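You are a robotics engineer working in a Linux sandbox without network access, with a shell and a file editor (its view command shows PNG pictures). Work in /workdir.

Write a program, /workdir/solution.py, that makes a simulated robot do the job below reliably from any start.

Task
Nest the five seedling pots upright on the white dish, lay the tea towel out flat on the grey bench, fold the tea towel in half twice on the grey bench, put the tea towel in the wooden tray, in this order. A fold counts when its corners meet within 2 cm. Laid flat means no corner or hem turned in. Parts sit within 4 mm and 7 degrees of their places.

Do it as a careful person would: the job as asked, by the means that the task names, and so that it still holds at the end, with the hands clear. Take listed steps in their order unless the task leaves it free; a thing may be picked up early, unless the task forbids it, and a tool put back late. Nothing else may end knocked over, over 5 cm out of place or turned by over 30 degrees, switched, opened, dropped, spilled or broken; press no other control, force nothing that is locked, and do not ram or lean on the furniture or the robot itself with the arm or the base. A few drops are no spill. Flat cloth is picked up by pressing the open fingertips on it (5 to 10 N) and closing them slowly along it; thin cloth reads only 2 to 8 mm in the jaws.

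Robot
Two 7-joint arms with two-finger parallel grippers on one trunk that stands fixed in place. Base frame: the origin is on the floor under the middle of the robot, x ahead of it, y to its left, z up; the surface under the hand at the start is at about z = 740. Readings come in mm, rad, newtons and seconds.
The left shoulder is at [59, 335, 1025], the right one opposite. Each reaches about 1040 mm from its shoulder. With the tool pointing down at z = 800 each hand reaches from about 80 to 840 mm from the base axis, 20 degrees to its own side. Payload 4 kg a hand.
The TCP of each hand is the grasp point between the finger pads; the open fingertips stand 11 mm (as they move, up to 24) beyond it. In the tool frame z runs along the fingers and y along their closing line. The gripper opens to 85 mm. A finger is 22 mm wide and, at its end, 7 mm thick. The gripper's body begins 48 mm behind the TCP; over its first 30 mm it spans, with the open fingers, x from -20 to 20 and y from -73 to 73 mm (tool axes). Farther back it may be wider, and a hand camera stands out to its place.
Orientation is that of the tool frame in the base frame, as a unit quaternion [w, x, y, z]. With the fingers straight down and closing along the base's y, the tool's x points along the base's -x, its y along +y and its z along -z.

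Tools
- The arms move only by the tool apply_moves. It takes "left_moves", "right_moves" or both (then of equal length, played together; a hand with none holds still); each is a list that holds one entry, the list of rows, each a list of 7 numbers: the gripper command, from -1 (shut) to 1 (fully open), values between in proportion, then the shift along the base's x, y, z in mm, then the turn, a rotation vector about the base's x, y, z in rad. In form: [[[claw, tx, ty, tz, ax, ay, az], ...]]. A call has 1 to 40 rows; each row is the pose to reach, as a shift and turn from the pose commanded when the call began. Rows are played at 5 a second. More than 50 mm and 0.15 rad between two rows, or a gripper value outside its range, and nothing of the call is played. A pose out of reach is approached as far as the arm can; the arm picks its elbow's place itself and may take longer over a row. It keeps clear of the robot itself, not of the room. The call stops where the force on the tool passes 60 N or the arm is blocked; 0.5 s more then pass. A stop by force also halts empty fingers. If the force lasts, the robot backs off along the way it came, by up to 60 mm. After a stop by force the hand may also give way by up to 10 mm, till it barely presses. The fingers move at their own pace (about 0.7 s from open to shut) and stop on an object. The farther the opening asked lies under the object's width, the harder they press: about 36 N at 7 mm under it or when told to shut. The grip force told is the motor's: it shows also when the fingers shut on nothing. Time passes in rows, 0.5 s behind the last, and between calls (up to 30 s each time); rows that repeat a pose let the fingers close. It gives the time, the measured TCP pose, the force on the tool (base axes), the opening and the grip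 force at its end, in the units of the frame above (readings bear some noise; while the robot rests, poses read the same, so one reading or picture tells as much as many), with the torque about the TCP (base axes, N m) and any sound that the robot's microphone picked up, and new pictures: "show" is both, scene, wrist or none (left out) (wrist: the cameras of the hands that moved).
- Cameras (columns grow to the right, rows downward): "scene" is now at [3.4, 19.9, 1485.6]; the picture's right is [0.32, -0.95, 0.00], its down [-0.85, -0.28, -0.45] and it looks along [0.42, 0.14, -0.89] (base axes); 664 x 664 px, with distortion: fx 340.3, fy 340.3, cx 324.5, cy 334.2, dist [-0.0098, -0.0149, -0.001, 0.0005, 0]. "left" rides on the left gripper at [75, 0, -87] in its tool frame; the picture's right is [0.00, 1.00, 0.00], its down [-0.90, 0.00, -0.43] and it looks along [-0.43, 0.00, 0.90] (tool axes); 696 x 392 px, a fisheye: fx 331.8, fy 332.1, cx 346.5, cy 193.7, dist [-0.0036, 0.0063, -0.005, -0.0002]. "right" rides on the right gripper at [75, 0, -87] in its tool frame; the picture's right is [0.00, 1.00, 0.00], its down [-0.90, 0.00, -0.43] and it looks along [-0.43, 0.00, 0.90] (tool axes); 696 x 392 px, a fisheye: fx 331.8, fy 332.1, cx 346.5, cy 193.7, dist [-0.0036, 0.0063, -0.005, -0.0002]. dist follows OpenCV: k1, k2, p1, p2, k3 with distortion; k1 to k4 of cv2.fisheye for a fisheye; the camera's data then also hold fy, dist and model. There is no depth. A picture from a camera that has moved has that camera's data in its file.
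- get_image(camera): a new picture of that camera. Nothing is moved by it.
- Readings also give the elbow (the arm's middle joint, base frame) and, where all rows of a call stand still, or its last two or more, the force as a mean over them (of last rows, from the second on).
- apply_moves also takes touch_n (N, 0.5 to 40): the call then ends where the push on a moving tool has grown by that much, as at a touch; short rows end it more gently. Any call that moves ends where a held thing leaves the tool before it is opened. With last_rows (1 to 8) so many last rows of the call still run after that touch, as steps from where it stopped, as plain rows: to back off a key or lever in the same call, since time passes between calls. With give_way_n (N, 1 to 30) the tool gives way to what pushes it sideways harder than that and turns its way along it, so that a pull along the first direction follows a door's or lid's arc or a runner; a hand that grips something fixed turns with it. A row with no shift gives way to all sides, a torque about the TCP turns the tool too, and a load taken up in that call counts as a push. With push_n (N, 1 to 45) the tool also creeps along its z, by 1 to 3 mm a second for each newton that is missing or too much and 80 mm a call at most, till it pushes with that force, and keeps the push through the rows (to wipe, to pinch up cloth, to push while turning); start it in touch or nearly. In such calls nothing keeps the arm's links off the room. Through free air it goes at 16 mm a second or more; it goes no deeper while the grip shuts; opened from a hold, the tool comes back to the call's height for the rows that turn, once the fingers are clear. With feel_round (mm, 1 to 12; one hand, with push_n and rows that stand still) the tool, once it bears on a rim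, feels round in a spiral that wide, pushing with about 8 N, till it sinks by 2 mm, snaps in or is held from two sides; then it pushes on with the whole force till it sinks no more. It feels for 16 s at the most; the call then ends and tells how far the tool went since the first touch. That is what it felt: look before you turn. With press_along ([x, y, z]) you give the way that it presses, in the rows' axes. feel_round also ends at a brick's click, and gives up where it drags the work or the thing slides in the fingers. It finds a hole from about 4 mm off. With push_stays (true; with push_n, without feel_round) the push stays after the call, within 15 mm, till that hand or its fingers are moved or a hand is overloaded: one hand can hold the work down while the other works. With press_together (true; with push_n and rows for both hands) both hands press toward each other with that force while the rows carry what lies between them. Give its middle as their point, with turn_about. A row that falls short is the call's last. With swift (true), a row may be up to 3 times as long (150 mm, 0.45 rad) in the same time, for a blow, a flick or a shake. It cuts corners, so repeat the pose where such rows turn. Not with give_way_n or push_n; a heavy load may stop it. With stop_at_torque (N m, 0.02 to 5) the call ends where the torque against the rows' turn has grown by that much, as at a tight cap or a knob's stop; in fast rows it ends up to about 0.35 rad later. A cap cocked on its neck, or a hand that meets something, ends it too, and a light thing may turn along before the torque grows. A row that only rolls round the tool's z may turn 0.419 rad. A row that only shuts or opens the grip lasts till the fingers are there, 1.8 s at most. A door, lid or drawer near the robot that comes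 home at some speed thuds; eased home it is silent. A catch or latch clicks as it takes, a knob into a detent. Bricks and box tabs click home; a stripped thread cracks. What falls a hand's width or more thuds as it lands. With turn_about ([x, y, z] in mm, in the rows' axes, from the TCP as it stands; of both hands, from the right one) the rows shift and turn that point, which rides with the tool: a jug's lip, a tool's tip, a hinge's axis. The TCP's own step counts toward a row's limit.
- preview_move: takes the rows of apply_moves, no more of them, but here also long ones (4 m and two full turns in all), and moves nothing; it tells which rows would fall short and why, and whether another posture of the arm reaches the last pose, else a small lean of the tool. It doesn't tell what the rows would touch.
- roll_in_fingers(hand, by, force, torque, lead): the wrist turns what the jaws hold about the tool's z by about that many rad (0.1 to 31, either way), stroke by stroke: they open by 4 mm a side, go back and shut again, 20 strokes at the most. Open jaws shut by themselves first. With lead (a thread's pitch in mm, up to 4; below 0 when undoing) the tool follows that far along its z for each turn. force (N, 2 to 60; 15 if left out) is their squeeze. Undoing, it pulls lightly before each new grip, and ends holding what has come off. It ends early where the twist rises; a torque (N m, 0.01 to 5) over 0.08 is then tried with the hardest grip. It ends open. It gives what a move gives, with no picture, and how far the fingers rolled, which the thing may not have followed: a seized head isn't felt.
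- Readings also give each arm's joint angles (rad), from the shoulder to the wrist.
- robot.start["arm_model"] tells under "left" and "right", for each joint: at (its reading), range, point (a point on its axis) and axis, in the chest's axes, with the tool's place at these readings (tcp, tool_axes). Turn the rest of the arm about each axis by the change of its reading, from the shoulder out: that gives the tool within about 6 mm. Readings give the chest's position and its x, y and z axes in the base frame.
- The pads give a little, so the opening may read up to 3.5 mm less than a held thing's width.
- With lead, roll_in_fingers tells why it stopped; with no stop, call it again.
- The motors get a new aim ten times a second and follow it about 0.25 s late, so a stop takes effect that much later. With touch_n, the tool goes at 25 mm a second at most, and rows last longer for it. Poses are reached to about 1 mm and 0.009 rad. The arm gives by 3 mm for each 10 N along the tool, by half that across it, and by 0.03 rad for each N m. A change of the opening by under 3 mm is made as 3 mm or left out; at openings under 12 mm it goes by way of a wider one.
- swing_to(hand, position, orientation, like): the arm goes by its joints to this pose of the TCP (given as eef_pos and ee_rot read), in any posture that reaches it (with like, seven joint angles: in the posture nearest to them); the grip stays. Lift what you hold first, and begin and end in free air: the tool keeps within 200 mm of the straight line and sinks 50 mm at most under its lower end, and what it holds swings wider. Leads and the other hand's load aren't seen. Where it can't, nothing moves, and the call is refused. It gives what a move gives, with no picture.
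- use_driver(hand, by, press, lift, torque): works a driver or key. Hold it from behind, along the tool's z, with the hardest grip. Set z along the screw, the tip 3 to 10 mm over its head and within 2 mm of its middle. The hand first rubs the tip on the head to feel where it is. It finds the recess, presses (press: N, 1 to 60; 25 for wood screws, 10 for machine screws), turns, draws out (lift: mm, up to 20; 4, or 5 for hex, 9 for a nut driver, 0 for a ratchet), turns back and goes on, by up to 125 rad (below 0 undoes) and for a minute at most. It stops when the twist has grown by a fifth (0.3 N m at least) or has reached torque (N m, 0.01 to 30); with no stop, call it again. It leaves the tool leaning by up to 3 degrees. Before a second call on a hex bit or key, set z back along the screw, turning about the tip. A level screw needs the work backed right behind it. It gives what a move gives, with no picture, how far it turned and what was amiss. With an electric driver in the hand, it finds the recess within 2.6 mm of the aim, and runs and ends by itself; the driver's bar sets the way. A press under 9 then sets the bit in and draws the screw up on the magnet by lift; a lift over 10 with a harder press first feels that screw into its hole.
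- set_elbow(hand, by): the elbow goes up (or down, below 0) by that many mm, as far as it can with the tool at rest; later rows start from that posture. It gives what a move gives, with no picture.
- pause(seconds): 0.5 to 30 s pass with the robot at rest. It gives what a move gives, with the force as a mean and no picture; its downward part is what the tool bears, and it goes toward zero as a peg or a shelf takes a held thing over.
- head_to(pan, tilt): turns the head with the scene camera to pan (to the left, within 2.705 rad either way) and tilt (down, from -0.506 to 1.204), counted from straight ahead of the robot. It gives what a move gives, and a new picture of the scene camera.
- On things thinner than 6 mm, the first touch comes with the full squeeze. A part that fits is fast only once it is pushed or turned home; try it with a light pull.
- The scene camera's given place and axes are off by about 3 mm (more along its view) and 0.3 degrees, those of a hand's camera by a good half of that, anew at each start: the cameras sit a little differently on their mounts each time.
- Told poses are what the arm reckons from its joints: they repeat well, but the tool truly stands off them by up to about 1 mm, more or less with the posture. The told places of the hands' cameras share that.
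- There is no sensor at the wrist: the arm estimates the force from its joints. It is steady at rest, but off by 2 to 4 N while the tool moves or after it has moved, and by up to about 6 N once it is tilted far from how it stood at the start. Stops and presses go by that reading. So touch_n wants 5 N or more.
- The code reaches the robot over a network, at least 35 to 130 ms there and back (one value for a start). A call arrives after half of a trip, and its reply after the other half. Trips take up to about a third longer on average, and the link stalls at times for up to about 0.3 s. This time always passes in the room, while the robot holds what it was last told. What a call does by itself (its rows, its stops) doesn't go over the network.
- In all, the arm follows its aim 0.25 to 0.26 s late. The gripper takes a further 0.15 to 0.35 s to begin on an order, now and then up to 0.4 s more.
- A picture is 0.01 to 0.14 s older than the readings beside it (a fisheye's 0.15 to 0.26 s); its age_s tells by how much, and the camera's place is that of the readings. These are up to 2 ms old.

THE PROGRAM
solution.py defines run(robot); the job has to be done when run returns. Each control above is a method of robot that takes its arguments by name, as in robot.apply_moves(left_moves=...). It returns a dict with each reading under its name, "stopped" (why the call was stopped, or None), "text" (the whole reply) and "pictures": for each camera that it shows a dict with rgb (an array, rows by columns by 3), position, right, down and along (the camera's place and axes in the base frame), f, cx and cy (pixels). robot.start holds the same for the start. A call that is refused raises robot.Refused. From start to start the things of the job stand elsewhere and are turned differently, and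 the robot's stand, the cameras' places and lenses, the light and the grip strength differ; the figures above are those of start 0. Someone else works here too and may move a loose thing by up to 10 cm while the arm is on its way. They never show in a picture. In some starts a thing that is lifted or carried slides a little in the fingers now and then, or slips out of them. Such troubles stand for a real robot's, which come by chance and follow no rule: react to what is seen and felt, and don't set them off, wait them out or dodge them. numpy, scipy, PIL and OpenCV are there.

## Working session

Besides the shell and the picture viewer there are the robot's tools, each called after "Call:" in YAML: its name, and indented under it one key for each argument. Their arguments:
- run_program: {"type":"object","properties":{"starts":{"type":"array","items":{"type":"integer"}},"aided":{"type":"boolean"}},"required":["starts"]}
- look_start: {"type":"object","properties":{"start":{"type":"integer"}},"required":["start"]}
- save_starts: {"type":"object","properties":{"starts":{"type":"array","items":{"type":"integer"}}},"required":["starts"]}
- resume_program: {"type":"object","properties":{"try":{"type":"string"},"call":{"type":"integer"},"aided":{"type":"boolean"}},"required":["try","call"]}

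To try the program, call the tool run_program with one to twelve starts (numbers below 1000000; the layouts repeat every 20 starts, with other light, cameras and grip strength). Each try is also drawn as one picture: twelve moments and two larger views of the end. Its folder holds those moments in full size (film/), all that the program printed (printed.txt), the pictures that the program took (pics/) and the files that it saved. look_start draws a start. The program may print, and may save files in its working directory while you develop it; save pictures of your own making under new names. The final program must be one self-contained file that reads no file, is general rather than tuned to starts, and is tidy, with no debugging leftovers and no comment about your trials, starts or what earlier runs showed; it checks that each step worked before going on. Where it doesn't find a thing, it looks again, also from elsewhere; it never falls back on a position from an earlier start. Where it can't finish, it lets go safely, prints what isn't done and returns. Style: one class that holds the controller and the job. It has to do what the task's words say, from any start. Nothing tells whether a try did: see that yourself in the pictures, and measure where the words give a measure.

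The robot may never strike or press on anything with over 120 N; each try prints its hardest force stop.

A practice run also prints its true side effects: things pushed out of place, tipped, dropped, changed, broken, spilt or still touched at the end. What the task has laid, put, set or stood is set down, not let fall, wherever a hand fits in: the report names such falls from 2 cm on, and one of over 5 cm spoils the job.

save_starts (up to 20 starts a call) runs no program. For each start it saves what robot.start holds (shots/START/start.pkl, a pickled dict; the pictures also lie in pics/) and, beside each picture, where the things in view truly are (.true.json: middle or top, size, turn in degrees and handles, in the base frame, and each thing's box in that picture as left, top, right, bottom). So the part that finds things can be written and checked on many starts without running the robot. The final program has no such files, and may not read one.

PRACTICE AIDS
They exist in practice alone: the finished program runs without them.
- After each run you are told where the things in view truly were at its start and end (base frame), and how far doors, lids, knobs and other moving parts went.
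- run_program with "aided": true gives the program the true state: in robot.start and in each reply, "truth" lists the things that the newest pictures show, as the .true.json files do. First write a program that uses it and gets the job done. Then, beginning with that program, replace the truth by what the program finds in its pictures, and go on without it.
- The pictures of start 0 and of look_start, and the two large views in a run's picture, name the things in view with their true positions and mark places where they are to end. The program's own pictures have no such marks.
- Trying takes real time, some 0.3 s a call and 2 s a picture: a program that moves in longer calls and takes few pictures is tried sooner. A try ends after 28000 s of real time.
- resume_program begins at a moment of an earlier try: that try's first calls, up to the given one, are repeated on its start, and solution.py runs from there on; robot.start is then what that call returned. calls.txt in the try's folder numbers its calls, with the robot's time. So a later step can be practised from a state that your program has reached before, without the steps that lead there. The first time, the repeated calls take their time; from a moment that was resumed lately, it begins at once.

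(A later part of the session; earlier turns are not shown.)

```bash
cd /workdir && sed -n 330,760p dev/main.py
```

```text
def find_corner(pic, guess, side, bearings, reach, span=60, least=0.6):
    """A corner of the towel: its place, its long edge's direction, whether its hem is white and its tip lies out."""
    window = (-51, span, *sorted((-30 * side, 70 * side)))
    end, axis, quality = find_stripes(pic, level(BENCH + 2), 2, side * WIDTH, window, guess, reach, bearings)
    if quality < least:
        raise Trouble("a corner of the towel does not show")
    white, out = map(bool, white_corner(pic, end - axis * HEM[True], axis, side))
    if not white:
        tip = level(BENCH + 2)(end + axis * grid(-3, 3, *sorted((2 * side, 11 * side)), 1.0))
        out = bool(sample(pic, "blue", tip).mean() > 0.18)
    return Corner(end - axis * HEM[white], axis, white, out)


def side_by_side(left, right, distance):
    """Whether two places lie across the bench from each other, about as far apart as they do on the flat towel."""
    return -70 < abs(left - right) - distance < 25 and abs(np.angle((left - right) / 1j)) < 0.5


def lies_flat(far, near):
    """Whether all four tips lie out, as far apart as the towel is wide and long, with one white hem and one blue."""
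    return (all(corner.out for hem in (far, near) for corner in hem.values())
            and all(abs(abs(hem["left"].at - hem["right"].at) - WIDTH) < 14 for hem in (far, near))
            and all(abs(abs(far[hand].at - near[hand].at) - LENGTH) < 12 for hand in HANDS)
            and far["left"].white == far["right"].white != near["left"].white == near["right"].white)


def stripe_reach(pic, z, start, out):
    """How far the stripes of any layer reach beyond a line, at the near and at the far end of the folded towel."""
    cells = grid(-10, FOLDED_LENGTH + 10, -45, 45, 1.0)
    blue = sample(pic, "blue", level(z)(start + cells.real + out * cells.imag)) > 0.5
    reach = np.where(ndimage.binary_opening(blue, np.ones((5, 1))), cells.imag + 0.5, -45).max(1)
    return np.array([reach[:80].max(), reach[-115:].max()])


def find_quarter(pic, middle, axis, white, z):
    """Measures the twice folded towel by the stripes of its top layer and of the layers that show beside it.

    Gives its top corner, the middle and the direction of its crease, the top layer's width at that corner,
    and how far the other layers stick out beyond that corner.
    """
    guess = middle + axis * (FOLDED_LENGTH / 2 - HEM[white] - 97.5)
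    end, back, quality = find_stripes(pic, level(z), 5, FOLDED_WIDTH, (-30, 225, -20, FOLDED_WIDTH + 20), guess, 21,
                                      np.angle(-axis) + np.arange(-4, 5) * 0.05)
    cells = grid(-HEM[white] - 35, 4 * PERIOD + 10, -50, 200, 1.0)
    blue = sample(pic, "blue", level(z)(end + back * cells)) > 0.5
    along, across = cells.real[:, 0] + HEM[white], cells.imag[0]
    stripes = [blue[abs(cells.real[:, 0] - k * PERIOD) <= 4].mean(0) > 0.4 for k in range(4)]
    if quality < 0.7 or min(stripe.sum() for stripe in stripes) < 100:
        raise Trouble("the towel's top layer is out of shape")
    edge = across[~stripes[0] & (across < 30)].max(initial=-50) + 0.5
    folds = np.array([across[stripe].max() + 0.5 for stripe in stripes])
    slope, fold = np.polyfit(HEM[white] + PERIOD * np.arange(4), folds, 1)
    beside = ndimage.binary_opening(blue, np.ones((5, 1)))[along < 70].any(0)
    beyond = ndimage.binary_opening(blue, np.ones((1, 4)))[:, across < 60].any(1)
    fringe = complex(max(-along[beyond].min(initial=0), 0), edge + 0.5 - across[beside].min(initial=edge))
    whole = not white or blue[(along > 5) & (along < 25)][:, (across > edge + 2) & (across < 50)].sum() < 30
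    corner = Corner(end + back * (1j * edge - HEM[white]), back, white, whole)
    crease = end + back * (FOLDED_LENGTH / 2 - HEM[white] + 1j * (fold + 2.5 + slope * FOLDED_LENGTH / 2))
    return Quarter(corner, crease, -back * heading(np.clip(slope, -0.1, 0.1)), folds[0] - edge, fringe)


def corners_meet(quarter):
    """Whether the lower layers end close to the top corner: none sticks out far, and none can hide far under it."""
    return quarter.corner.out and abs(quarter.fringe) <= 15 and quarter.width <= WIDTH / 2 + 2


def hanging_outline(before, after, plane, cells):
    """For each column of an upright plane, how far down the cloth has come between two pictures."""
    points = plane(cells)
    old, new = (np.sqrt(np.exp(sample(pic, "light", points))) * 2 for pic in (before, after))
    plain = [(sample(pic, "red", points) < 0.2) & (sample(pic, "yellow", points) < 0.35) for pic in (before, after)]
    blue = sample(after, "blue", points) > 0.5
    change = new - old * np.nanmedian(new / old)
    sharp, busy = (np.nan_to_num(ndimage.gaussian_gradient_magnitude(layer, 1.2)) for layer in (change, old))
    sharp = (sharp > max(0.008, 3.5 * np.median(sharp)) + 0.2 * busy) & ndimage.binary_erosion(plain[1], iterations=4)
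    cloth = ndimage.binary_opening(sharp | plain[1] & (abs(change) > 0.2) | blue, np.ones((2, 2)))
    labels, _ = ndimage.label(ndimage.binary_dilation(cloth, iterations=2))
    joined = np.bincount(labels.ravel(), (blue | cloth & (cells.imag > cells.imag.max() - 45)).ravel()) > 30
    return np.where(joined[labels] & cloth, cells.imag + 3, np.inf).min(1)


def lowest_tip(outlines, heights, eye, plane, cells):
    """The lowest tip of a cloth that was seen at three heights, or None; a nearer tip seems to sink faster."""
    across, last = cells.real[:, 0], outlines[-1]
    tips = []
    for k in np.flatnonzero((last == ndimage.minimum_filter1d(last, 31)) & (last < last.min() + 40)):
        column = across[(abs(across - across[k]) < 15) & (last < last[k] + 3)].mean()
        seen = np.array([outline[abs(across - column) < 9].min() for outline in outlines])
        if np.isfinite(seen).all() and abs(seen[0] + seen[2] - 2 * seen[1]) < 7:
            depth = (heights[0] - heights[2]) / max(seen[0] - seen[2], 1)
            if 0.45 < depth < 1.6:
                tips.append(eye + depth * (plane(np.array(column + 1j * seen[2])) - eye))
    return min(tips, key=lambda tip: tip[2], default=None)


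class Job:
    def __init__(self, robot):
        self.robot = robot
        self.now = robot.start
        self.yaw = {hand: np.pi for hand in HANDS}
        self.gap = {hand: 85.0 for hand in HANDS}
        self.dish = self.seat = self.edge = self.tray = None
        self.nested = 0
        self.skew = 0
        self.folded = False

    # Moving and looking

    def state(self, hand):
        w, x, y, z = self.now[hand + "_ee_rot"]
        turn = Rotation.from_quat([x, y, z, w])
        axis = turn.apply([0, 0, 1])
        tip = np.array(self.now[hand + "_eef_pos"]) + TIP * axis
        lean = unit(complex(*axis[:2])) * np.arccos(np.clip(-axis[2], -1, 1))
        side = complex(*(tilt(lean).inv() * turn).apply([1, 0, 0])[:2])
        self.yaw[hand] += np.angle(side / heading(self.yaw[hand]))
        return pose(complex(*tip[:2]), tip[2], self.yaw[hand], lean, self.gap[hand])

    def place(self, hand):
        return self.state(hand)[0]

    def height(self, hand):
        return self.state(hand)[1].real

    def opening(self, hand):
        return self.now[hand + "_finger_gap"]

    def move(self, ways, step=44.0, hold=0, **options):
        """Takes the hands together through their way points; False where the robot stopped early."""
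        goals, legs = {hand: self.state(hand) for hand in ways}, []
        for k in range(max(map(len, ways.values()))):
            points = {hand: way[min(k, len(way) - 1)] for hand, way in ways.items()}
            goals = {hand: np.where(np.isnan(points[hand]), goals[hand], points[hand]) for hand in ways}
            legs.append(goals)
        while legs:
            rows = [{hand: self.state(hand) for hand in ways}]
            while legs and len(rows) <= 34:
                here, there = rows[-1], legs[0]
                change = [abs(there[hand] - here[hand]) for hand in ways]
                count = int(np.ceil(max(max(np.hypot(c[0], c[1]) / step, (c[2] + c[3]) / 0.14, 1) for c in change)))
                fits = min(count, 35 - len(rows))
                rows += [{hand: here[hand] + (there[hand] - here[hand]) * (k + 1) / count for hand in ways}
                         for k in range(fits)]
                if fits == count:
                    legs.pop(0)
            if not self.play(rows + ([] if legs else rows[-1:] * hold), options):
                return False
            if legs and self.miss(rows[-1]) > 40:
                raise Trouble("a pose is out of reach")
        if not options and self.miss(goals) > 25:
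            raise Trouble("a pose is out of reach")
        return True

    def play(self, rows, options):
        moves = {}
        for hand in rows[0]:
            start, facing = tool_frame(rows[0][hand])
            lines = []
            for row in rows[1:]:
                tcp, turn = tool_frame(row[hand])
                claw = np.clip(row[hand][4].real / 42.5 - 1, -1, 1)
                lines.append([float(x) for x in (claw, *(tcp - start), *(turn * facing.inv()).as_rotvec())])
            moves[hand + "_moves"] = [lines]
        try:
            self.now = self.robot.apply_moves(**moves, **options)
        except self.robot.Refused as refusal:
            raise Trouble(f"a move was refused: {refusal}") from refusal
        for hand, last in rows[-1].items():
            self.gap[hand] = last[4].real
            self.yaw[hand] = (self.yaw[hand] + last[2].real) / 2
        stopped = self.now["stopped"] or ""
        if "left the tool" in stopped:
            rest = rows[min(int(re.search(r"\d+", stopped + "1").group()), len(rows) - 1):]
            return self.move({hand: [row[hand] for row in rest] for hand in rows[0]}, **options)
        return not stopped

    def miss(self, goals):
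        return max(np.hypot(*abs(self.state(hand) - goal)[:2]) for hand, goal in goals.items())

    def go(self, hand, *way, **options):
        return self.move({hand: way}, **options)

    def travel(self, ways, **options):
        """A move that nothing should stop."""
        if not self.move(ways, **options):
            raise Trouble(self.now["stopped"])

    def look(self, camera):
        return with_layers(self.robot.get_image(camera=camera)["pictures"][camera])

    def lean_for(self, hand, at, z, toward, lean=0):
        """Adds to a lean the least in one direction with which a hand reaches a place."""
        for angle in sorted(np.arange(-10, 20) * 0.05, key=abs):
            total = lean + angle * toward
            wrist = at - WRIST * np.sin(abs(total)) * unit(total) - SHOULDER[hand]
            if 262 < np.hypot(abs(wrist), z + WRIST * np.cos(abs(total)) - SHOULDER_Z) < 700:
                return total
        raise Trouble("a place is out of reach")

    def over(self, hand, at, z, yaw, gap=np.nan, lean=0):
        """A pose that leans as far as the reach needs, if possible so that its closing line stays level."""
        with suppress(Trouble):
            return pose(at, z, yaw, self.lean_for(hand, at, z, heading(yaw), lean), gap)
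        return self.reaching(hand, at, z, yaw, lean, gap)

    def reaching(self, hand, at, z, yaw, lean, gap=np.nan):
        """A pose that leans further, in line with the arm, where the reach needs it."""
        return pose(at, z, yaw, self.lean_for(hand, at, z, unit(at - SHOULDER[hand]), lean), gap)

    def rise(self, hand, z):
        return pose(z=max(z, self.height(hand)))

    def twisted(self, hand):
        joints = self.now[hand + "_joint angles"]
        return joints[1] < -0.15 or abs(joints[2]) > 1.1 or joints[5] < 0

    def swing(self, hand, like):
        with suppress(self.robot.Refused):
            self.now = self.robot.swing_to(hand=hand, position=self.now[hand + "_eef_pos"],
                                           orientation=self.now[hand + "_ee_rot"], like=like)

    def unwind(self, hand, twist=0.0):
        """Turns a nearly upright upper arm back about its own axis; the hand stays where it is."""
        joints = self.now[hand + "_joint angles"]
        if abs(joints[2] - twist) > 0.4:
            self.swing(hand, [float(np.angle(heading(joints[0] - joints[2] + twist))), abs(joints[1]), twist, *joints[3:]])

    def park(self, *hands):
        try:
            self.travel({hand: [self.rise(hand, 930), pose(450 + 560j * SIDE[hand], 1000, -1.2 * SIDE[hand], 0, 85)]
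                         for hand in hands})
        finally:
            for hand in filter(self.twisted, hands):
                self.swing(hand, REST)

    def locate_tray(self):
        for pan, nod in ((0.1, 1.0), (-0.25, 1.1), (0.4, 0.9)):
            self.now = self.robot.head_to(pan=pan, tilt=nod)
            self.tray = find_tray(self.look("scene"))
            if self.tray:
                return
        for at in (450 - 250j, 450 + 0j):
            self.travel({"right": [self.over("right", at, 1080, INWARD["right"], 85)]}, hold=1)
            self.tray = find_tray(self.look("right"))
            self.park("right")
            if self.tray:
                return
        raise Trouble("the tray does not show")

    # The pots

    def stack_top(self, count):
        return BENCH + DISH_FLOOR + POT_HEIGHT + POT_PITCH * (count - 1)

    def rim(self, pic, layer, guess, z, radius, spread):
        """Fits a rim in a picture of the left hand, allowing for how its camera sits."""
        centre, z, share = fit_rim(pic, layer, guess, z, radius, spread)
        return centre - self.skew * heading(self.yaw["left"]), z, share

    def overview(self, around):
        self.travel({"left": [self.rise("left", 900), self.over("left", around - 20j, 1050, -np.pi / 2, 85)]}, hold=1)
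        return self.look("left")

    def locate_dish(self):
        """Finds the dish from two opposite sides, which also shows how far off the camera sits."""
        self.now = self.robot.head_to(pan=0.25, tilt=1.0)
        pots = find_pots(self.look("scene"), BENCH + POT_HEIGHT)
        around = np.mean(pots) if pots else 450 + 450j
        for shift in (80, 100 - 120j, 100 + 120j, -60):
            pic = self.overview(around + shift)
            self.dish, score = find_dish(pic, around, 300)
            if score > 0.7:
                break
        else:
            raise Trouble("the dish does not show")
        self.edge = find_edge(pic, camera_place(pic))
        self.skew, seen = 0, []
        for yaw in (-np.pi / 2, np.pi / 2):
            self.travel({"left": [pose(self.dish - 50 * heading(yaw), 850, yaw, 0)]}, hold=2)
            pic = self.look("left")
            self.dish, _ = find_dish(pic, self.dish, 110)
            seen.append(self.rim(pic, "light", self.dish, BENCH + DISH_HEIGHT, DISH_RADIUS, 2.6)[0])
        if abs(seen[1] - seen[0]) < 12:
            self.dish, self.skew = np.mean(seen), (seen[1] - seen[0]) / 2j

    def locate_stack(self, pic):
        """Follows the dish if it has been moved, and counts the pots on it by the height of the top rim."""
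        if self.nested:
            top = self.stack_top(self.nested)
            fits = [self.rim(pic, "red", pot, top, POT_RADIUS, 2.2) for pot in find_pots(pic, top) if abs(pot - self.dish) < 110]
            fits = [fit for fit in fits if fit[2] > 0.6 and fit[1] < self.height("left") - 10]
            if not fits:
                raise Trouble("the stack does not show")
            centre, z, _ = min(fits, key=lambda fit: abs(fit[0] - self.dish) + 3 * abs(fit[1] - top))
            self.nested = int(np.clip(round((z - self.stack_top(0)) / POT_PITCH), 1, POTS))
        else:
            centre, score = find_dish(pic, self.dish, 110)
            if score < 0.6:
                raise Trouble("the dish does not show")
            centre = self.rim(pic, "light", centre, BENCH + DISH_HEIGHT, DISH_RADIUS, 2.6)[0]
        if abs(centre - self.dish) > 4:
            self.dish = centre
        if not self.nested:
            self.seat = self.dish

    def loose_pots(self, pic):
        """The pots that a picture shows beside the stack, the nearest to it first."""
        rim, top = BENCH + POT_HEIGHT, self.stack_top(self.nested)
        stack = self.dish + (self.dish - camera_place(pic)) * (top - rim) / (pic["position"][2] - top)
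        pots = [pot for pot in find_pots(pic, rim) if min(abs(pot - self.dish), abs(pot - stack)) > 55]
        return sorted(pots, key=lambda pot: abs(pot - self.dish))

    def survey_stack(self):
        if self.nested:
            z, yaw = self.stack_top(POTS) + 50, -np.pi / 2
            self.travel({"left": [self.rise("left", z), pose(self.dish - 55 * heading(yaw), z, yaw, 0, 85)]}, hold=1)
            with suppress(Trouble):
                return self.locate_stack(self.look("left"))
            with suppress(Trouble):
                return self.locate_stack(self.overview(self.dish - 50j))
        self.locate_dish()
        self.nested = 0

    def nest_pots(self):
        pots = []
        for attempt in range(6 * POTS):
            try:
                if not pots or self.nested == POTS:
                    self.survey_stack()
                    if self.nested == POTS:
                        if not 4 < abs(self.dish - self.seat) < 20:
                            return
                        self.unstack()
                    around = self.dish - 70 + 20j + (attempt > 0) * 90 * heading(2.4 * attempt)
                    pots = self.loose_pots(self.overview(around)) or self.loose_pots(self.look("scene"))
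                if pots:
                    self.set_pot(*self.take_pot(pots.pop(0), pots))
            except Trouble as trouble:
                print("Trying a pot again:", trouble)
                pots = []
                if self.twisted("left"):
                    self.withdraw("left")
        raise Trouble("not all pots could be nested")

    def unstack(self):
        """Sets the pots on the bench again, for when the stack may have slid on its dish."""
        for spot in self.dish + 110 * np.array([-2 + 1j, -2, -1 + 1j, -1, 1j]):
            top = self.stack_top(self.nested)
            self.travel({"left": [self.rise("left", top + 25), pose(self.dish, top + 25, 0, 0, 74)]})
            self.go("left", pose(z=top - 14), step=5, touch_n=8)
            self.go("left", pose(gap=52))
            self.travel({"left": [pose(z=top + POT_HEIGHT + 5)]}, step=20)
            self.nested -= 1
            self.lower_pot(spot, BENCH + POT_HEIGHT, 0)
        self.locate_dish()

    def take_pot(self, pot, others, tries=3):
        """Grips a pot by its collar, after standing it up if it has fallen; gives its place and the hand's yaw."""
        def room(yaw):
            fingers = pot + heading(yaw) * np.array([11 + 48j, -11 + 48j, 11 - 48j, -11 - 48j])
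            return min(abs(fingers[:, None] - [*others, self.dish]).min(), POT_RADIUS + 22) - abs(yaw)

        yaw = max(np.linspace(-np.pi / 2, np.pi / 2, 13), key=room)
        rim = BENCH + POT_HEIGHT
        clear = max(rim, self.stack_top(self.nested)) + 25
        self.travel({"left": [self.rise("left", clear), self.over("left", pot, clear, yaw, 74), pose(z=rim + 35)]}, hold=1)
        pic = self.look("left")
        fits = [self.rim(pic, "red", seen, rim, POT_RADIUS, 1.8) for seen in find_pots(pic, rim)
                if abs(seen - pot) < 75 and abs(seen - self.dish) > 40]
        standing = min((centre for centre, z, share in fits if share > 0.6 and abs(z - rim) < 12),
                       key=lambda centre: abs(centre - pot), default=None)
        if standing is None or abs(standing - pot) > 25:
            if not tries:
                raise Trouble("a pot does not stay in place")
            return self.take_pot(standing or self.right_pot(*self.survey_fallen(pot), others), others, tries - 1)
        pot = standing
        self.travel({"left": [self.over("left", pot, rim + 8, yaw)]})
        self.go("left", pose(pot, rim - 17), step=5, touch_n=8)
        if self.height("left") < rim - 12:
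            self.go("left", pose(gap=52))
        if not self.has_pot():
            self.go("left", pose(gap=74))
            raise Trouble("the pot was missed")
        return pot, yaw

    def survey_fallen(self, pot):
        """Looks at a pot that is not upright, from the side away from the stack if it lies close to it."""
        top = self.stack_top(self.nested)
        if abs(pot - self.dish) < 100:
            clear, yaw = max(top, BENCH + POT_HEIGHT) + 30, np.clip(np.angle(pot - self.dish), -2.0, 2.0)
            self.travel({"left": [self.rise("left", clear), self.over("left", pot, clear, yaw)]}, hold=1)
        stack = [cone(self.dish, ((BENCH + 42, 33), (z, size))) for z, size in ((BENCH, 22), (top, 33))]
        collar, mouth = fit_fallen_pot(self.look("left"), pot, stack if self.nested else [])
        return collar - self.skew * heading(self.yaw["left"]), mouth

    def clearance(self, at, yaw, lean):
        """How far the body and the camera of the left hand keep from the stack, its fingertips being at a place."""
        stack = (self.dish - at + 100 * lean) / heading(yaw)
        camera = 75 if (lean / heading(yaw)).real < 0.5 else 0
        return abs(stack - np.clip(stack.real, 0, camera) - 1j * np.clip(stack.imag, -45, 45)) - 30 - POT_RADIUS

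    def plan_righting(self, collar, mouth):
        """The yaw and lean in which to take a fallen pot, and how far to tip it then.

        Only a hand that leans over the mouth can tip it. Where that is out of reach, the pot is first laid better.
        """
        bearing = np.angle(collar - SHOULDER["left"])
        if mouth is None:
            grips = [(turn, -0.4, LYING_TILT) for turn in (0, 0.7, -0.7, 1.4, -1.4)]
        else:
            turn = np.angle(heading(mouth - bearing))
            turns = sorted((turn, turn - np.pi * np.sign(turn)), key=abs)
            grips = [(turn, -0.4, LYING_TILT), *((t, lean * np.cos(t - turn), 0) for lean in (0, 0.6) for t in turns)]
        plans = []
        for turn, lean, tip in grips:
            yaw = bearing + turn
            lean = self.over("left", collar, BENCH + 20, yaw, lean=lean * heading(yaw))[3]
            if abs(turn) < (1.5 if tip else 2.4) and (lean / heading(yaw)).real + tip < 1.35:
                plans.append((yaw, lean, tip))
        return max(plans or [(yaw, lean, 0)], key=lambda plan: min(self.clearance(collar, *plan[:2]), 0))

    def right_pot(self, collar, mouth, others):
        """Takes a fallen pot by its collar and sets it down one step nearer to upright; gives its new place."""
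        yaw, lean, tip = self.plan_righting(collar, mouth)
        z = BENCH + (POT_COLLAR + 1 if mouth is None else LYING_COLLAR)
        clear = max(self.stack_top(self.nested), BENCH + POT_HEIGHT) + 55
        before = grip(collar, z, yaw, lean, -45)
        self.travel({"left": [self.rise("left", clear), self.over("left", before[0], clear, yaw, 78, lean), before]})
        self.go("left", grip(collar, z, yaw, lean, 12), step=5, touch_n=10)
        self.go("left", pose(gap=52))
```

```bash
cd /workdir && sed -n 760,1300p dev/main.py
```

```text
        self.go("left", pose(gap=52))
        if not self.has_pot():
            self.go("left", pose(gap=78))
            raise Trouble("a fallen pot was missed")
        spot = max(self.dish + np.array([110 + 120j, 190 + 60j]), key=lambda spot: abs(spot - np.array(others)).min(initial=90))
        turned = -0.6 + (np.pi if mouth is not None and np.cos(mouth - yaw) < 0 else 0)
        lean *= heading(turned - yaw)
        carried, tipped = (self.over("left", spot, clear, turned, lean=lean + more * heading(turned))[3] for more in (0, tip))
        self.travel({"left": [pose(z=clear), grip(spot, clear + 12, turned, carried, 12),
                              *(grip(spot, z, turned, tipped, 12) for z in (clear, BENCH + POT_HEIGHT + 6))]})
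        self.go("left", pose(z=self.height("left") - 40), step=3, touch_n=5)
        self.go("left", pose(gap=76))
        self.travel({"left": [grip(self.place("left"), self.height("left"), turned, tipped, -60), pose(z=clear)]}, step=25)
        return spot

    def has_pot(self):
        return 54.5 < self.opening("left") < 62

    def set_pot(self, source, yaw):
        """Nests the held pot; it goes back where it came from if the stack is not found."""
        carry = max(self.stack_top(self.nested), BENCH + POT_HEIGHT) + POT_HEIGHT - 3
        self.travel({"left": [pose(z=carry), pose(self.dish - 55 * heading(yaw), carry, yaw, 0)]}, hold=1)
        if not self.has_pot():
            raise Trouble("the pot slipped out")
        try:
            self.locate_stack(self.look("left"))
        except Trouble:
            self.lower_pot(source, BENCH + POT_HEIGHT, yaw)
            raise
        self.lower_pot(self.dish, self.stack_top(self.nested + 1), yaw)
        self.nested += 1

    def lower_pot(self, at, rim, yaw):
        self.travel({"left": [self.over("left", at, self.height("left"), yaw)]})
        self.go("left", self.over("left", at, rim - 21, yaw), step=5, touch_n=5)
        self.go("left", pose(gap=72))
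        self.travel({"left": [pose(z=rim + 28)]})

    # Holding cloth

    def press(self, spots, gap, push=9.0, layers=1):
        """Presses the fingertips on the cloth; spots holds a place, a yaw and a lean for each hand."""
        if "left" in spots and self.clearance(*spots["left"]) < 0:
            raise Trouble("the towel lies too close to the pots")
        touch = np.interp(gap, [0, 30, 45, 60, 85], [1.5, 1, -0.5, -3.7, -12]) + BENCH + 2.5 * layers
        self.travel({hand: [self.over(hand, at, touch + z, yaw, gap, lean) for z in (45, 5)]
                     for hand, (at, yaw, lean) in spots.items()})
        self.bear_down(spots, push)

    def bear_down(self, hands, push):
        for _ in range(4):
            self.move({hand: [pose()] for hand in hands}, hold=2, push_n=push)
            if all(self.now[hand + "_contact_force"][2] > push - 3 for hand in hands):
                return

    def pinch(self, spots, gap, push=9.0, layers=1):
        self.press(spots, gap, push, layers)
        self.move({hand: [pose(gap=0)] for hand in spots}, push_n=push)

    def holds(self, hand):
        return self.opening(hand) > 1.1

    def carry(self, ways, **options):
        self.travel(ways, **options)
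        if not all(map(self.holds, ways)):
            raise Trouble("the towel slipped out")

    def pair(self, middle, half, z, lean=0, slope=0, shy=0):
        """Poses of both hands side by side, their cameras toward each other; the left one may shy from the pots."""
        step, rise = 1j * half * np.cos(slope), half * np.sin(slope)
        return [self.reaching("left", middle + step, z + rise, INWARD["left"], lean + 1j * shy),
                self.reaching("right", middle - step, z - rise, INWARD["right"], lean)]

    def carry_pairs(self, pairs, **options):
        self.carry(dict(zip(HANDS, zip(*pairs))), **options)

    # Laying the towel flat

    def grab_heap(self):
        """Pinches the towel with the left hand; a folded one by one layer if possible, so that it falls open."""
        cells = grid(self.edge, 760, -450, 700, 3.0)
        for pan, nod in ((0.1, 1.0), (0.6, 1.1), (-0.4, 1.1)):
            self.now = self.robot.head_to(pan=pan, tilt=nod)
            spots = cells[sample(self.look("scene"), "blue", level(BENCH + 20)(cells)) > 0.5]
            if len(spots) > 20:
                break
        else:
            raise Trouble("the towel does not show")
        for shift, gap in ((0, 34), (-25 + 25j, 34), (0, 60))[0 if self.folded else 2:]:
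            at = spots[abs(spots - spots.mean() - shift).argmin()]
            *above, low = (self.over("left", at, z, -np.pi / 4, gap)
                           for z in (min(self.height("left"), 930), 830, BENCH - 8))
            self.travel({"left": above})
            self.go("left", low, step=5, touch_n=5)
            self.move({"left": [pose(gap=0)]}, push_n=7)
            if gap == 60 or 1.8 <= self.opening("left") < 3.1:
                return
            self.go("left", pose(z=self.height("left") + 12), pose(gap=gap), pose(z=830), hold=1)

    def lift(self, hand):
        """Lifts the towel, away from the robot and from the pots."""
        at = complex(max(self.place(hand).real, 400), min(self.place(hand).imag, self.dish.imag - 190))
        self.carry({hand: [pose(at, 950), pose(z=1150, lean=0.7 * unit(at - SHOULDER[hand]))]}, step=35)

    def aloft(self, holder, z, bearing=1.2):
        yaw = -bearing * SIDE[holder]
        return pose(FOOT, z, yaw, 1.5 * heading(yaw))

    def hoist(self, holder, z, bearing=1.2):
        self.carry({holder: [self.aloft(holder, z, bearing)]}, step=35)
        self.unwind(holder)

    def find_tip(self, holder, facing):
        """Lowers the hanging towel in steps before the other hand's camera, till its lowest tip is located."""
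        taker = OTHER[holder]
        self.travel({taker: [pose(FOOT - 170 * facing, 935, np.angle(facing), 1.58 * facing, 85)]}, hold=8)
        pic = self.look(taker)
        plane, cells = upright(FOOT, 1j * facing), grid(-180, 180, 850, 1050, 1.5)
        outlines, heights = [], []
        for z in range(1570, 1000, -40):
            self.carry({holder: [pose(FOOT, z)]}, step=20, hold=2)
            before, pic = pic, self.look(taker)
            outlines.append(hanging_outline(before, pic, plane, cells))
            heights.append(self.height(holder))
            tip = lowest_tip(outlines[-3:], heights[-3:], pic["position"], plane, cells) if len(heights) > 2 else None
            if tip is not None and 890 < tip[2] < 1030:
                return complex(*tip[:2]), tip[2]
            if outlines[-1].min() < 865:
                break
        return None

    def take_lowest(self, holder):
        """Hangs the towel from one hand and takes its lowest corner with the other; gives the length between."""
        taker = OTHER[holder]
        for above, below in ((1.2, 1.3), (0.4, 1.5), (0.8, 1.2), (0.1, 1.4)):
            if above != 1.2:
                self.carry({holder: [pose(z=1580)]}, step=35)
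            self.hoist(holder, 1610, above)
            facing = heading(-below * SIDE[taker])
            tip = self.find_tip(holder, facing)
            if tip is None:
                continue
            at, z = tip[0], tip[1] + 21
            self.travel({taker: [pose(at - 90 * facing, z), pose(at + 22 * facing, z)]}, step=30)
            self.go(taker, pose(gap=0))
            if self.holds(taker):
                self.go(holder, pose(z=min(self.height(holder) + 110, 1615)), step=5, touch_n=5)
                top = self.height(holder)
                dip = [self.over(holder, FOOT, top - 15, -turn * SIDE[holder]) for turn in (above, 1.2) if above != 1.2 and top < 1450]
                self.carry({holder: [*dip, self.aloft(holder, top - 15)], taker: [pose()]})
                return np.hypot(abs(self.place(taker) - FOOT), top - self.height(taker))
            self.go(taker, pose(gap=85))
            self.travel({taker: [pose(at - 120 * facing)]})
        raise Trouble("the towel's lowest corner could not be taken")

    def hand_over(self, holder, length):
        """Brings the lower hand over the upper one, which lets go where the towel falls clear of the bench."""
        taker, side = OTHER[holder], 1j * SIDE[holder]
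        low, high = self.height(taker), 1420
        self.carry({holder: [pose(FOOT + 100 * side, low + 0.8 * length), pose(z=high - 0.45 * length)],
                    taker: [pose(FOOT - 60 * side, low + 0.1 * length), pose(z=high)]}, step=35)
        self.go(holder, pose(gap=85))
        self.travel({holder: [pose(FOOT + 200 * side)]})
        if self.twisted(holder):
            self.park(holder)

    def take_diagonal(self):
        """Passes the towel from hand to hand till they hold opposite corners; gives the length between."""
        holder = "left"
        self.grab_heap()
        self.lift(holder)
        self.folded = False
        for turn in range(5):
            length = self.take_lowest(holder)
            if turn and length > 558 - 12 * turn:
                return length
            if turn > 1 and length < 420:
                break
            self.hand_over(holder, length)
            holder = OTHER[holder]
        raise Trouble("the towel does not hang open")

    def lay_diagonal(self, length, free):
        """Lays the towel down from two opposite corners, so that the other two stick out; one hand lets go.

        Gives the place where the corner that shares a hem with the left one is expected.
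        """
        half = length / 2 - 12
        y = 1j * (min(self.dish.imag + 5, {"left": 470, "right": 360}[free]) - half)

        def both(x, z, left, right):
            return [self.reaching("left", x + y + 1j * half, z, -1.1, -1j * left),
                    self.reaching("right", x + y - 1j * half, z, np.pi / 2, 1j * right)]

        self.carry_pairs([both(540, 1130, 0.2, 0.4)], step=35, hold=2)
        self.carry_pairs([both(590, 1090, 0.2, 0.4), both(460, 1000, 0.2, 0.3), both(350, 900, 0.3, 0.2),
                          both(260, 800, 0.35, 0)], step=28)
        peak = self.place("left") + 163 - 160j
        self.go(free, pose(z=785))
        self.go(free, pose(gap=60))
        self.travel({free: [pose(self.place(free) + 50j * SIDE[free], 850), pose(z=930, gap=0)]})
        return peak

    def take_peak(self, hand, length):
        """Exchanges a hand's grip on the hanging towel for a neat one, on a corner that sticks out."""
        for attempt in range(3):
            peak = self.lay_diagonal(self.retake(hand) if attempt else length, hand)
            self.travel({hand: [self.reaching(hand, peak - 3 - 18j, 950, 1.5 * np.pi - PEAK, 0)]}, hold=1)
            with suppress(Trouble):
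                corner = find_corner(self.look(hand), peak, -1, -PEAK + np.arange(-6, 7) * 0.08, 100, 16, 0.9)
                if corner.out:
                    spot = corner.at + corner.axis * (TAIL - 26j)
                    self.pinch({hand: (spot, np.angle(-corner.axis) + np.pi / 2, 0)}, 2 * TAIL + 5)
                    if self.holds(hand):
                        return
        raise Trouble("no corner of the towel sticks out")

    def retake(self, hand):
        """Lets one hand go, lifts the towel by the other and takes its lowest corner again."""
        self.withdraw(hand)
        self.lift(OTHER[hand])
        length = self.take_lowest(OTHER[hand])
        if length < 480:
            raise Trouble("the towel does not hang open")
        return length

    def room(self):
        """From where to where the bench is free between tray and dish."""
        centre, axis, length, width = self.tray
        return centre.imag + abs(axis.imag) * length / 2 + abs(axis.real) * width / 2, self.dish.imag - DISH_RADIUS

    def lane(self):
        return 1j * (np.mean(self.room()) - 5)

    def hang(self):
        """Lifts the towel by two corners of a hem and draws that hem straight; gives half the hands' distance."""
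        y = self.lane()
        self.carry({hand: [pose(z=self.height(hand) + 90)] for hand in HANDS}, step=30)
        self.carry_pairs([self.pair(450 + y - 20j, 125, 1030, 0.1), self.pair(540 + y, 125, 1290, 1.0)], step=35)
        wide = self.pair(540 + y, 175, 1290, 1.0)
        self.move({hand: [end] for hand, end in zip(HANDS, wide)}, step=5, touch_n=5)
        return abs(self.place("left") - self.place("right")) / 2 - 5

    def spread(self):
        """Lays the hanging towel down toward the robot, its free hem trailing."""
        half, y = self.hang(), self.lane()
        self.carry_pairs([self.pair(730 + y, half, 1290, 1.25)], step=22, hold=3)
        way = [(720, 1225, 1.2), (615, 1168, 0.9), (450, 1030, 0.4), (310, 870, 0), (self.edge + 25, 765, 0)]
        self.carry_pairs([self.pair(x + y, half, z, lean) for x, z, lean in way], step=22)
        self.move({hand: [pose(gap=60)] for hand in HANDS})
        self.travel({hand: [pose(self.place(hand) - 10, 790), pose(z=850)] for hand in HANDS}, step=20)
        if any(map(self.twisted, HANDS)):
            self.park(*HANDS)
        self.unwind("right", -0.3)

    def slide(self, starts, middle):
        """Slides the towel under the shut fingertips, till they are side by side about a middle."""
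        self.press({hand: (starts[hand], 0, 0) for hand in HANDS}, 0, push=6)
        half = abs(starts["left"] - starts["right"]) / 2 + 1
        self.move({hand: [self.reaching(hand, middle + 1j * SIDE[hand] * half, self.height(hand), 0, 0)] for hand in HANDS},
                  step=10, push_n=6)
        self.travel({hand: [pose(z=800)] for hand in HANDS}, step=20)

    def view_sides(self, x, z):
        """Pictures of the towel's two long edges, each with the place where that edge is expected."""
        places = {hand: x + self.lane() + 135j * SIDE[hand] for hand in HANDS}
        self.travel({hand: [self.rise(hand, 890), self.over(hand, at, z, INWARD[hand], 85)] for hand, at in places.items()}, hold=1)
        return {hand: (self.look(hand), at) for hand, at in places.items()}

    def smooth(self):
        """Lets the near hem fall open over the bench's edge, then draws the towel back by its far hem."""
        y = self.lane()
        self.slide({hand: self.edge + 145 + y + 105j * SIDE[hand] for hand in HANDS}, self.edge + 25 + y)
        corners = {}
        for hand, (pic, guess) in self.view_sides(self.edge + 310, 900).items():
            with suppress(Trouble):
                corners[hand] = find_corner(pic, guess, SIDE[hand], np.pi + np.arange(-6, 7) * 0.07, 120)
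        if not corners:
            raise Trouble("the towel's far hem does not show")
        hem = max(HEM[corner.white] for corner in corners.values())
        starts = {hand: at + axis * (HEM[white] - hem + 18 + 62j * SIDE[hand]) for hand, (at, axis, white, _) in corners.items()}
        if len(starts) < 2 or not side_by_side(starts["left"], starts["right"], WIDTH - 124):
            hand = max(starts, key=lambda hand: (corners[hand].out, SIDE[hand] * (starts[hand] - y).imag))
            starts[hand] += 20j * SIDE[hand]
            starts[OTHER[hand]] = starts[hand] - 175j * SIDE[hand]
            y += 40j * SIDE[hand]
        too_close = max(starts["left"].imag + 115 - self.dish.imag, 0)
        starts["left"] -= 1j * too_close
        y -= 0.5j * too_close
        self.slide(starts, self.edge + 24 + LENGTH - 18 + y)

    def survey_flat(self):
        """Checks that the towel lies flat; gives the corners of its far hem and of its near one."""
        views = self.view_sides(self.edge + 18 + LENGTH / 2, 960)
        hems = [{hand: find_corner(pic, middle + way * 220, way * SIDE[hand], np.angle(-way) + np.arange(-7, 8) * 0.06, 100)
                 for hand, (pic, middle) in views.items()} for way in (1, -1)]
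        if not lies_flat(*hems):
            raise Trouble("the towel does not lie flat")
        return hems

    def flatten(self):
        """Gets two corners of a hem neatly into the hands and lays the towel out from them; gives its hems."""
        self.take_peak("left", self.take_diagonal())
        self.take_peak("right", self.retake("right"))
        self.spread()
        self.smooth()
        return self.survey_flat()

    # Folding

    def fold_once(self, hems):
        """Lifts the towel by the middles of its long edges and lays it down doubled; gives the crease's middle."""
        far, near = ({hand: corner.at for hand, corner in hem.items()} for hem in hems)
        axis = unit(sum(far.values()) - sum(near.values()))
        middle = np.mean([*far.values(), *near.values()])
        half = abs(far["left"] + near["left"] - far["right"] - near["right"]) / 4 - 22
        shy = np.clip((95 + middle.imag + half - self.dish.imag) / 130, 0, 0.3)
        self.pinch({hand: (middle + 1j * SIDE[hand] * half * axis, INWARD[hand] + np.angle(axis), 1j * axis * shy * (hand == "left"))
                    for hand in HANDS}, 50)
        low, high = self.room()
        y = 1j * min(max(230, low + WIDTH / 2 + 15), high - WIDTH / 2 - 18)
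        self.carry({hand: [pose(z=BENCH + 100)] for hand in HANDS}, step=20)
        self.carry_pairs([self.pair(at, half, z, shy=shy) for at, z in ((middle, 1010), (540 + y, 1050))], step=25)
        self.carry_pairs([self.pair(540 + y, half, 1050, slope=slope, shy=shy) for slope in SWAY], step=25, hold=2)
        self.carry_pairs([self.pair(690 + y, half, 990, 0.6, shy=shy)], step=25, hold=3)
        way = [(660, 970, 0.6), (570, 952, 0.5), (470, 920, 0.3), (330, 770, 0.1), (305, 750, 0.1)]
        self.carry_pairs([self.pair(x + y, half, z, lean, shy=shy) for x, z, lean in way], step=20)
        self.move({hand: [pose(gap=40)] for hand in HANDS})
        self.travel({hand: [pose(self.place(hand) - 10, 790), pose(z=850)] for hand in HANDS}, step=25)
        self.folded = True
        return 290 + y

    def survey_half(self, crease, white):
        """Checks the first fold; gives the places for both hands on the line midway between the long edges."""
        self.travel({hand: [self.rise(hand, 900), self.over(hand, crease + 150 + 205j * SIDE[hand], 915, INWARD[hand], 85)]
                     for hand in HANDS}, hold=1)
        reach = {}
        for hand, side in SIDE.items():
            pic, edge = self.look(hand), crease + 0.5j * side * WIDTH
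            window = (-30, 200, *sorted((-30 * side, 70 * side)))
            first = edge + FOLDED_LENGTH - HEM[white]
            end, _, quality = find_stripes(pic, level(BENCH + 5), 5, side * WIDTH, window, first - 85 - 20j * side, 24,
                                           np.pi + np.arange(-3, 4) * 0.04)
            if quality < 0.7 or abs((end - first).real) > 7:
                raise Trouble("the first fold is not in the middle")
            reach[hand] = stripe_reach(pic, BENCH + 4, edge, 1j * side)
        if abs(reach["left"] + reach["right"] - 7).max() > 14:
            raise Trouble("the corners of the first fold do not meet")
        near, far = 0.5j * (reach["left"] - reach["right"])
        return {"left": crease + FOLDED_LENGTH - 28 + far, "right": crease + 24 + near}

    def in_line(self, middle, half, z, axis, lean=0):
        """Poses of both hands on a line that points away from the robot, the left hand farther off.

        The right hand does not lean back under the left arm.
        """
        leans = {"left": 1j * lean - 0.1, "right": 1j * max(lean, 0) + 0.1}
        return [self.reaching(hand, middle + SIDE[hand] * half * axis, z, np.angle(axis), axis * leans[hand]) for hand in HANDS]

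    def enter_line(self, places, axis, gap, lean=0):
        """Brings the hands over two places, one behind the other; gives the spots at which to press."""
        self.unwind("left", -0.3)
        waiting = {"left": places["left"] + 20 * axis, "right": places["right"] + 20 - 220j}
        self.travel({hand: [self.rise(hand, 900), self.reaching(hand, at, 900, np.angle(axis), -0.1 * SIDE[hand] * axis, gap)]
                     for hand, at in waiting.items()})
        return {hand: (at, np.angle(axis), axis * (1j * lean - 0.1 * SIDE[hand])) for hand, at in places.items()}

    def leave_line(self, way):
        """Lifts the open hands off the cloth and takes them apart; the right one stays near."""
        states = {hand: self.state(hand) for hand in HANDS}
        self.travel({hand: [pose(at + way, 800), self.reaching(hand, at + way, 880, yaw, lean)]
                     for hand, (at, _, yaw, lean, _) in states.items()}, step=25)
        self.travel({"right": [pose(self.place("right") - 180j + 20)], "left": [pose(z=930)]})
        self.travel({"left": [pose(self.place("left") + 200j + 30)]})
        self.park("left")

    def fold_again(self, places):
        """Lifts the doubled towel by its middle line and lays it down beside the tray; gives its middle and axis."""
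        middle, span = (places["left"] + places["right"]) / 2, places["left"] - places["right"]
        axis, half = unit(span), abs(span) / 2
        self.pinch(self.enter_line(places, axis, 80), 80, layers=2)
        lift = [self.in_line(middle + 1j * y, half, z, axis, lean) for y, z, lean in ((0, 790, 0), (10, 860, 0.45), (20, 915, 0.8))]
        centre, along, _, width = self.tray
        axis = heading(0.65 * np.angle(along))
        end = centre + 1j * along * (width / 2 + 12) + 90j * axis
        self.carry_pairs([*lift, self.in_line(end + 225j * axis, half, 902, axis, 1.0)], step=20, hold=4)
        way = [(205, 880, 1.0), (140, 865, 1.0), (85, 842, 0.85), (20, 775, 0.55), (0, 757, 0.5)]
        self.carry_pairs([self.in_line(end + 1j * axis * y, half, z, axis, lean) for y, z, lean in way], step=16)
        self.move({hand: [pose(gap=30)] for hand in HANDS})
        self.travel({hand: [pose(self.place(hand) - 45j * axis)] for hand in HANDS}, step=12)
        self.leave_line(-5j)
        return end + (6 + 40j) * axis, axis

    def survey_quarter(self, middle, axis, white, z):
        view = self.over("right", middle + axis * (28 + 10j), 950, np.angle(1j * axis), 85, 0.25j * axis)
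        self.travel({"right": [self.rise("right", 900), view]}, hold=1)
        return find_quarter(self.look("right"), middle, axis, white, z)

    def fold(self, hems):
        """Folds the flat towel twice on the bench; gives its measures."""
        white = hems[0]["left"].white
        places = self.survey_half(self.fold_once(hems), white)
        quarter = self.survey_quarter(*self.fold_again(places), white, BENCH + 11)
        if not (corners_meet(quarter) and quarter.fringe.imag >= 3):
            raise Trouble("the corners of the second fold do not meet")
        return quarter

    # The tray

    def draw_in(self, crease, axis):
        """Takes the folded towel by its crease and draws it over the rim into the tray.

        One finger of each hand holds the cloth down, and the other sweeps the crease up to it.
        """
        gap, push, half = 64, 14, 96
        at = crease + 1j * axis * (gap - 9)
        self.press(self.enter_line({hand: at + axis * (half * SIDE[hand] - 0.5j * gap) for hand in HANDS}, axis, gap, 0.07), gap, push, 2)
        gaps = [*range(gap - 11, 8, -11), 0]
        self.move({hand: [pose(self.place(hand) + 0.5j * axis * (gap - now), gap=now) for now in gaps] for hand in HANDS}, hold=3, push_n=push)
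        if not all(map(self.holds, HANDS)):
            raise Trouble("the folded towel was missed")
        centre, along, *_ = self.tray
        way = [(160, 795, -0.3), (60, 795, -0.3), (10, 778, -0.2), (-25, 761, -0.05), (-45, 757, 0)]
        self.carry_pairs([self.in_line(centre + 1j * along * y, half, z, along, lean) for y, z, lean in way], step=10, hold=2)
        self.move({hand: [pose(self.place(hand) - 0.5j * along * gap, gap=gap) for gap in (14, 24, 34, 44, 54)] for hand in HANDS}, hold=3)
        self.leave_line(0)

    def square_up(self, quarter):
        """Slides the towel across the tray, till the side of the tray lines its open edges up; gives the shift."""
        centre, along, *_ = self.tray
        at = quarter.crease + quarter.axis * (45 + 32j)
        shift = along * 1j * (TRAY_INSIDE / 2 - 8 - ((quarter.corner.at - centre) / along).imag)
        self.travel({"right": [self.over("right", at, z, np.angle(1j * quarter.axis), 85) for z in (820, BENCH + 12)]})
        self.bear_down(["right"], 8)
        self.go("right", pose(self.place("right") + shift), step=6, push_n=8)
        self.travel({"right": [pose(z=800)]}, step=20)
        return shift

    def stow(self, quarter):
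        """Puts the folded towel in the tray, and checks that its corners still meet there."""
        self.park(*HANDS)
        self.locate_tray()
        self.draw_in(quarter.crease, quarter.axis)
        centre, along, *_ = self.tray
        middle, white, z = centre + (-8 + 2j) * along, quarter.corner.white, BENCH + 17
        quarter = self.survey_quarter(middle, along, white, z)
        if quarter.fringe.imag > 12:
            quarter = self.survey_quarter(middle + self.square_up(quarter), along, white, z)
        if not corners_meet(quarter):
            raise Trouble("the corners do not meet in the tray")

    # The whole job

    def let_go(self):
        """Sets down whatever cloth is held and takes the hands clear."""
        self.now = self.robot.pause(seconds=0.5)
        holding = [hand for hand in HANDS if self.gap[hand] < 1 and self.holds(hand) and self.height(hand) > BENCH + 60]
        holder = max(holding, key=self.height, default=None)
        others = sorted(set(HANDS) - {holder}, key=lambda hand: -SIDE[hand] * self.place(hand).imag)
        with suppress(Trouble):
            self.move({hand: [pose(gap=70)] for hand in others})
        for hand in others:
            self.withdraw(hand)
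        if holder:
            with suppress(Trouble):
                y, yaw = self.lane(), INWARD[holder] / 2
                self.hoist(holder, max(self.height(holder), 1400))
                self.travel({holder: [pose(FOOT + y), self.reaching(holder, 520 + y, 1150, yaw, 0.6 * heading(yaw)),
                                      self.over(holder, 480 + y, 950, yaw), self.over(holder, 400 + y, 785, yaw)]}, step=30)
            self.withdraw(holder)

    def withdraw(self, hand):
        for _ in range(3):
            with suppress(Trouble):
                self.go(hand, pose(gap=85))
                return self.park(hand)

    def handle_towel(self):
        """Lays the towel out, folds it and stows it; where a check fails, it is shaken out and begun again."""
        while self.now["time_s"] < PATIENCE:
            try:
                self.locate_tray()
                return self.stow(self.fold(self.flatten()))
            except Trouble as trouble:
                print("Starting the towel again:", trouble)
                self.let_go()
        raise Trouble("the time has run out")

    def work(self):
        steps = [("nesting the pots", self.nest_pots),
                 ("laying out, folding and stowing the towel", self.handle_towel),
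                 ("the last check of the pots", self.nest_pots)]
        try:
            self.park(*HANDS)
            while steps:
                steps[0][1]()
                steps.pop(0)
                self.park(*HANDS)
        except (Trouble, self.robot.Refused) as trouble:
            print("Not done:", "; ".join(name for name, _ in steps) or "parking the hands", f"({trouble})")
            self.let_go()


def run(robot):
    Job(robot).work()
```

```bash
cd /workdir && cat dev/x16.py && cat dev/build.py && cat dev/seq.sh
```

```text
    watch = DRY = False
    LAST = 1750
    order = []

    def c(self):
        return self.own[:, 0] + 1j * self.own[:, 1]

    def let_go(self):
        log("== let_go", traceback.format_exc().splitlines()[-1], f"t={self.now['time_s']:.0f}")
        Job.let_go(self)
        if self.now["time_s"] > self.LAST:
            self.LAST = 1e9
            raise KeyError("enough")

    def handle_towel(self):
        try:
            Job.handle_towel(self)
        except KeyError:
            pass

    stowed = False

    def fold(self, hems):
        self.last = None
        try:
            return Job.fold(self, hems)
        except Trouble:
            c = self.c()[self.order or [0]]
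            if self.last and abs(c[:, None] - c).max() < 21:
                log("FORCED")
                return self.last
            raise

    def stow(self, quarter):
        log("== stow")
        self.stowed = True
        Job.stow(self, quarter)
        log("SUCCESS", self.now["time_s"])
        if not self.DRY and self.now["time_s"] < self.LAST - 150:
            raise Trouble("done")

    def take_lowest(self, holder):
        log(f"== take_lowest({holder}")
        out = Job.take_lowest(self, holder)
        log("LENGTH", holder, rnd(out), self.opening("left"), self.opening("right"))
        return out

    def survey_flat(self):
        log("== survey_flat")
        tag = "FLAT2" if self.watch else "FLAT1"
        try:
            hems = Job.survey_flat(self)
            far, near = hems
            seen = abs(far["left"].at - near["right"].at) - abs(far["right"].at - near["left"].at)
            return hems
        except Trouble as t:
            seen = str(t)
            raise
        finally:
            c = self.c()
            k = [np.argmax((c * w).real) for w in (1 - 1j, -1 + 1j, 1 + 1j, -1 - 1j)]
            log(tag, "seen", rnd(seen), "true", rnd(abs(c[k[0]] - c[k[1]]) - abs(c[k[2]] - c[k[3]])), rnd(c[k]), self.own[k, 2].astype(int))

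    def survey_half(self, crease, white):
        log("== survey_half")
        verdict = "pass"
        try:
            return Job.survey_half(self, crease, white)
        except Trouble as t:
            verdict = str(t)
            raise
        finally:
            c = self.c()
            top, bottom = (sorted(k, key=lambda i: c[i].imag) for k in (([1, 2], [0, 3]) if white else ([0, 3], [1, 2])))
            self.order = [top[1], bottom[1], bottom[0], top[0]]
            log("RES1", white, rnd(c[top] - c[bottom]), "top", rnd(c[top]), verdict)

    def pinch(self, spots, gap, push=9.0, layers=1):
        Job.pinch(self, spots, gap, push, layers)
        if layers == 2:
            log("SHUT2", self.opening("left"), self.opening("right"))

    def survey_quarter(self, middle, axis, white, z):
        stage = "RES2" if z < 755 else "RES3"
        log("== survey_quarter", stage, rnd(middle), rnd(axis))
        q = None
        try:
            q = self.last = Job.survey_quarter(self, middle, axis, white, z)
            return q
        finally:
            c = self.c()[self.order]
            log(stage, "spread", rnd(abs(c[:, None] - c).max()), rnd(np.round((c - c[0]) / axis)[1:]), "z", self.own[self.order, 2].astype(int), "BW"[white],
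                *(("fringe", rnd(q.fringe + 1e-3), "w", rnd(q.width), "out", q.corner.out, "MEET" if corners_meet(q) else "no", "T err", rnd((c[0] - q.corner.at) / axis),
                   "T", rnd((q.corner.at - middle) / axis)) if q else ["shape"]))
import sys,pickle
# build.py extra.py [stage files...]
L={tuple(pickle.load(open(f'/workdir/shots/{s}/start.pkl','rb'))['left_eef_pos'][:2]):s for s in range(20)}
extra=open('/workdir/dev/'+sys.argv[1]).read() if len(sys.argv)>1 else ''
R={}
for f in sys.argv[2:]:
    b=open(f,'rb').read(); R[pickle.loads(b)[2]['key']]=b
w=open('/workdir/dev/wrap.py').read().replace('@LAYOUTS@',repr(L)).replace('@EXTRA@',extra).replace('@RESUME@',repr(R))
w=w.replace('@TRACED@',repr(['fit_fallen_pot','fit_rim','find_stripes','find_corner','lowest_tip','find_edge','find_tray']))
w=w.replace('@STAGES@',repr(['nest_pots','grab_heap','take_lowest','lay_diagonal','take_peak','spread','smooth','fold_once','fold_again','square_up']))
src=open('/workdir/dev/main.py').read()+w
compile(src,'s','exec'); open('/workdir/solution.py','w').write(src)
for d in "$@"; do echo "${d#runs/}: $(grep -E '^==' $d/log.txt | sed -E 's/== //; s/ after call.*//; s/take_lowest\((.).*/T\1/; s/lay_diagonal\(([0-9]+)[^,]*(, (.))?.*/D\1\3/; s/take_peak.*//; s/grab_heap.*/G/; s/spread.*/S/; s/smooth.*//; s/find_hems.*//; s/pinch_hem.*/H/; s/let_go.*Trouble:(.*)/[\1]/; s/let_go.*/[]/; s/fold_once.*/F1/; s/fold_again.*/F2/; s/stow.*/ST/; s/survey.*//; s/nest_pots.*/N/' | tr '\n' ' ' | tr -s ' ')"; done
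```

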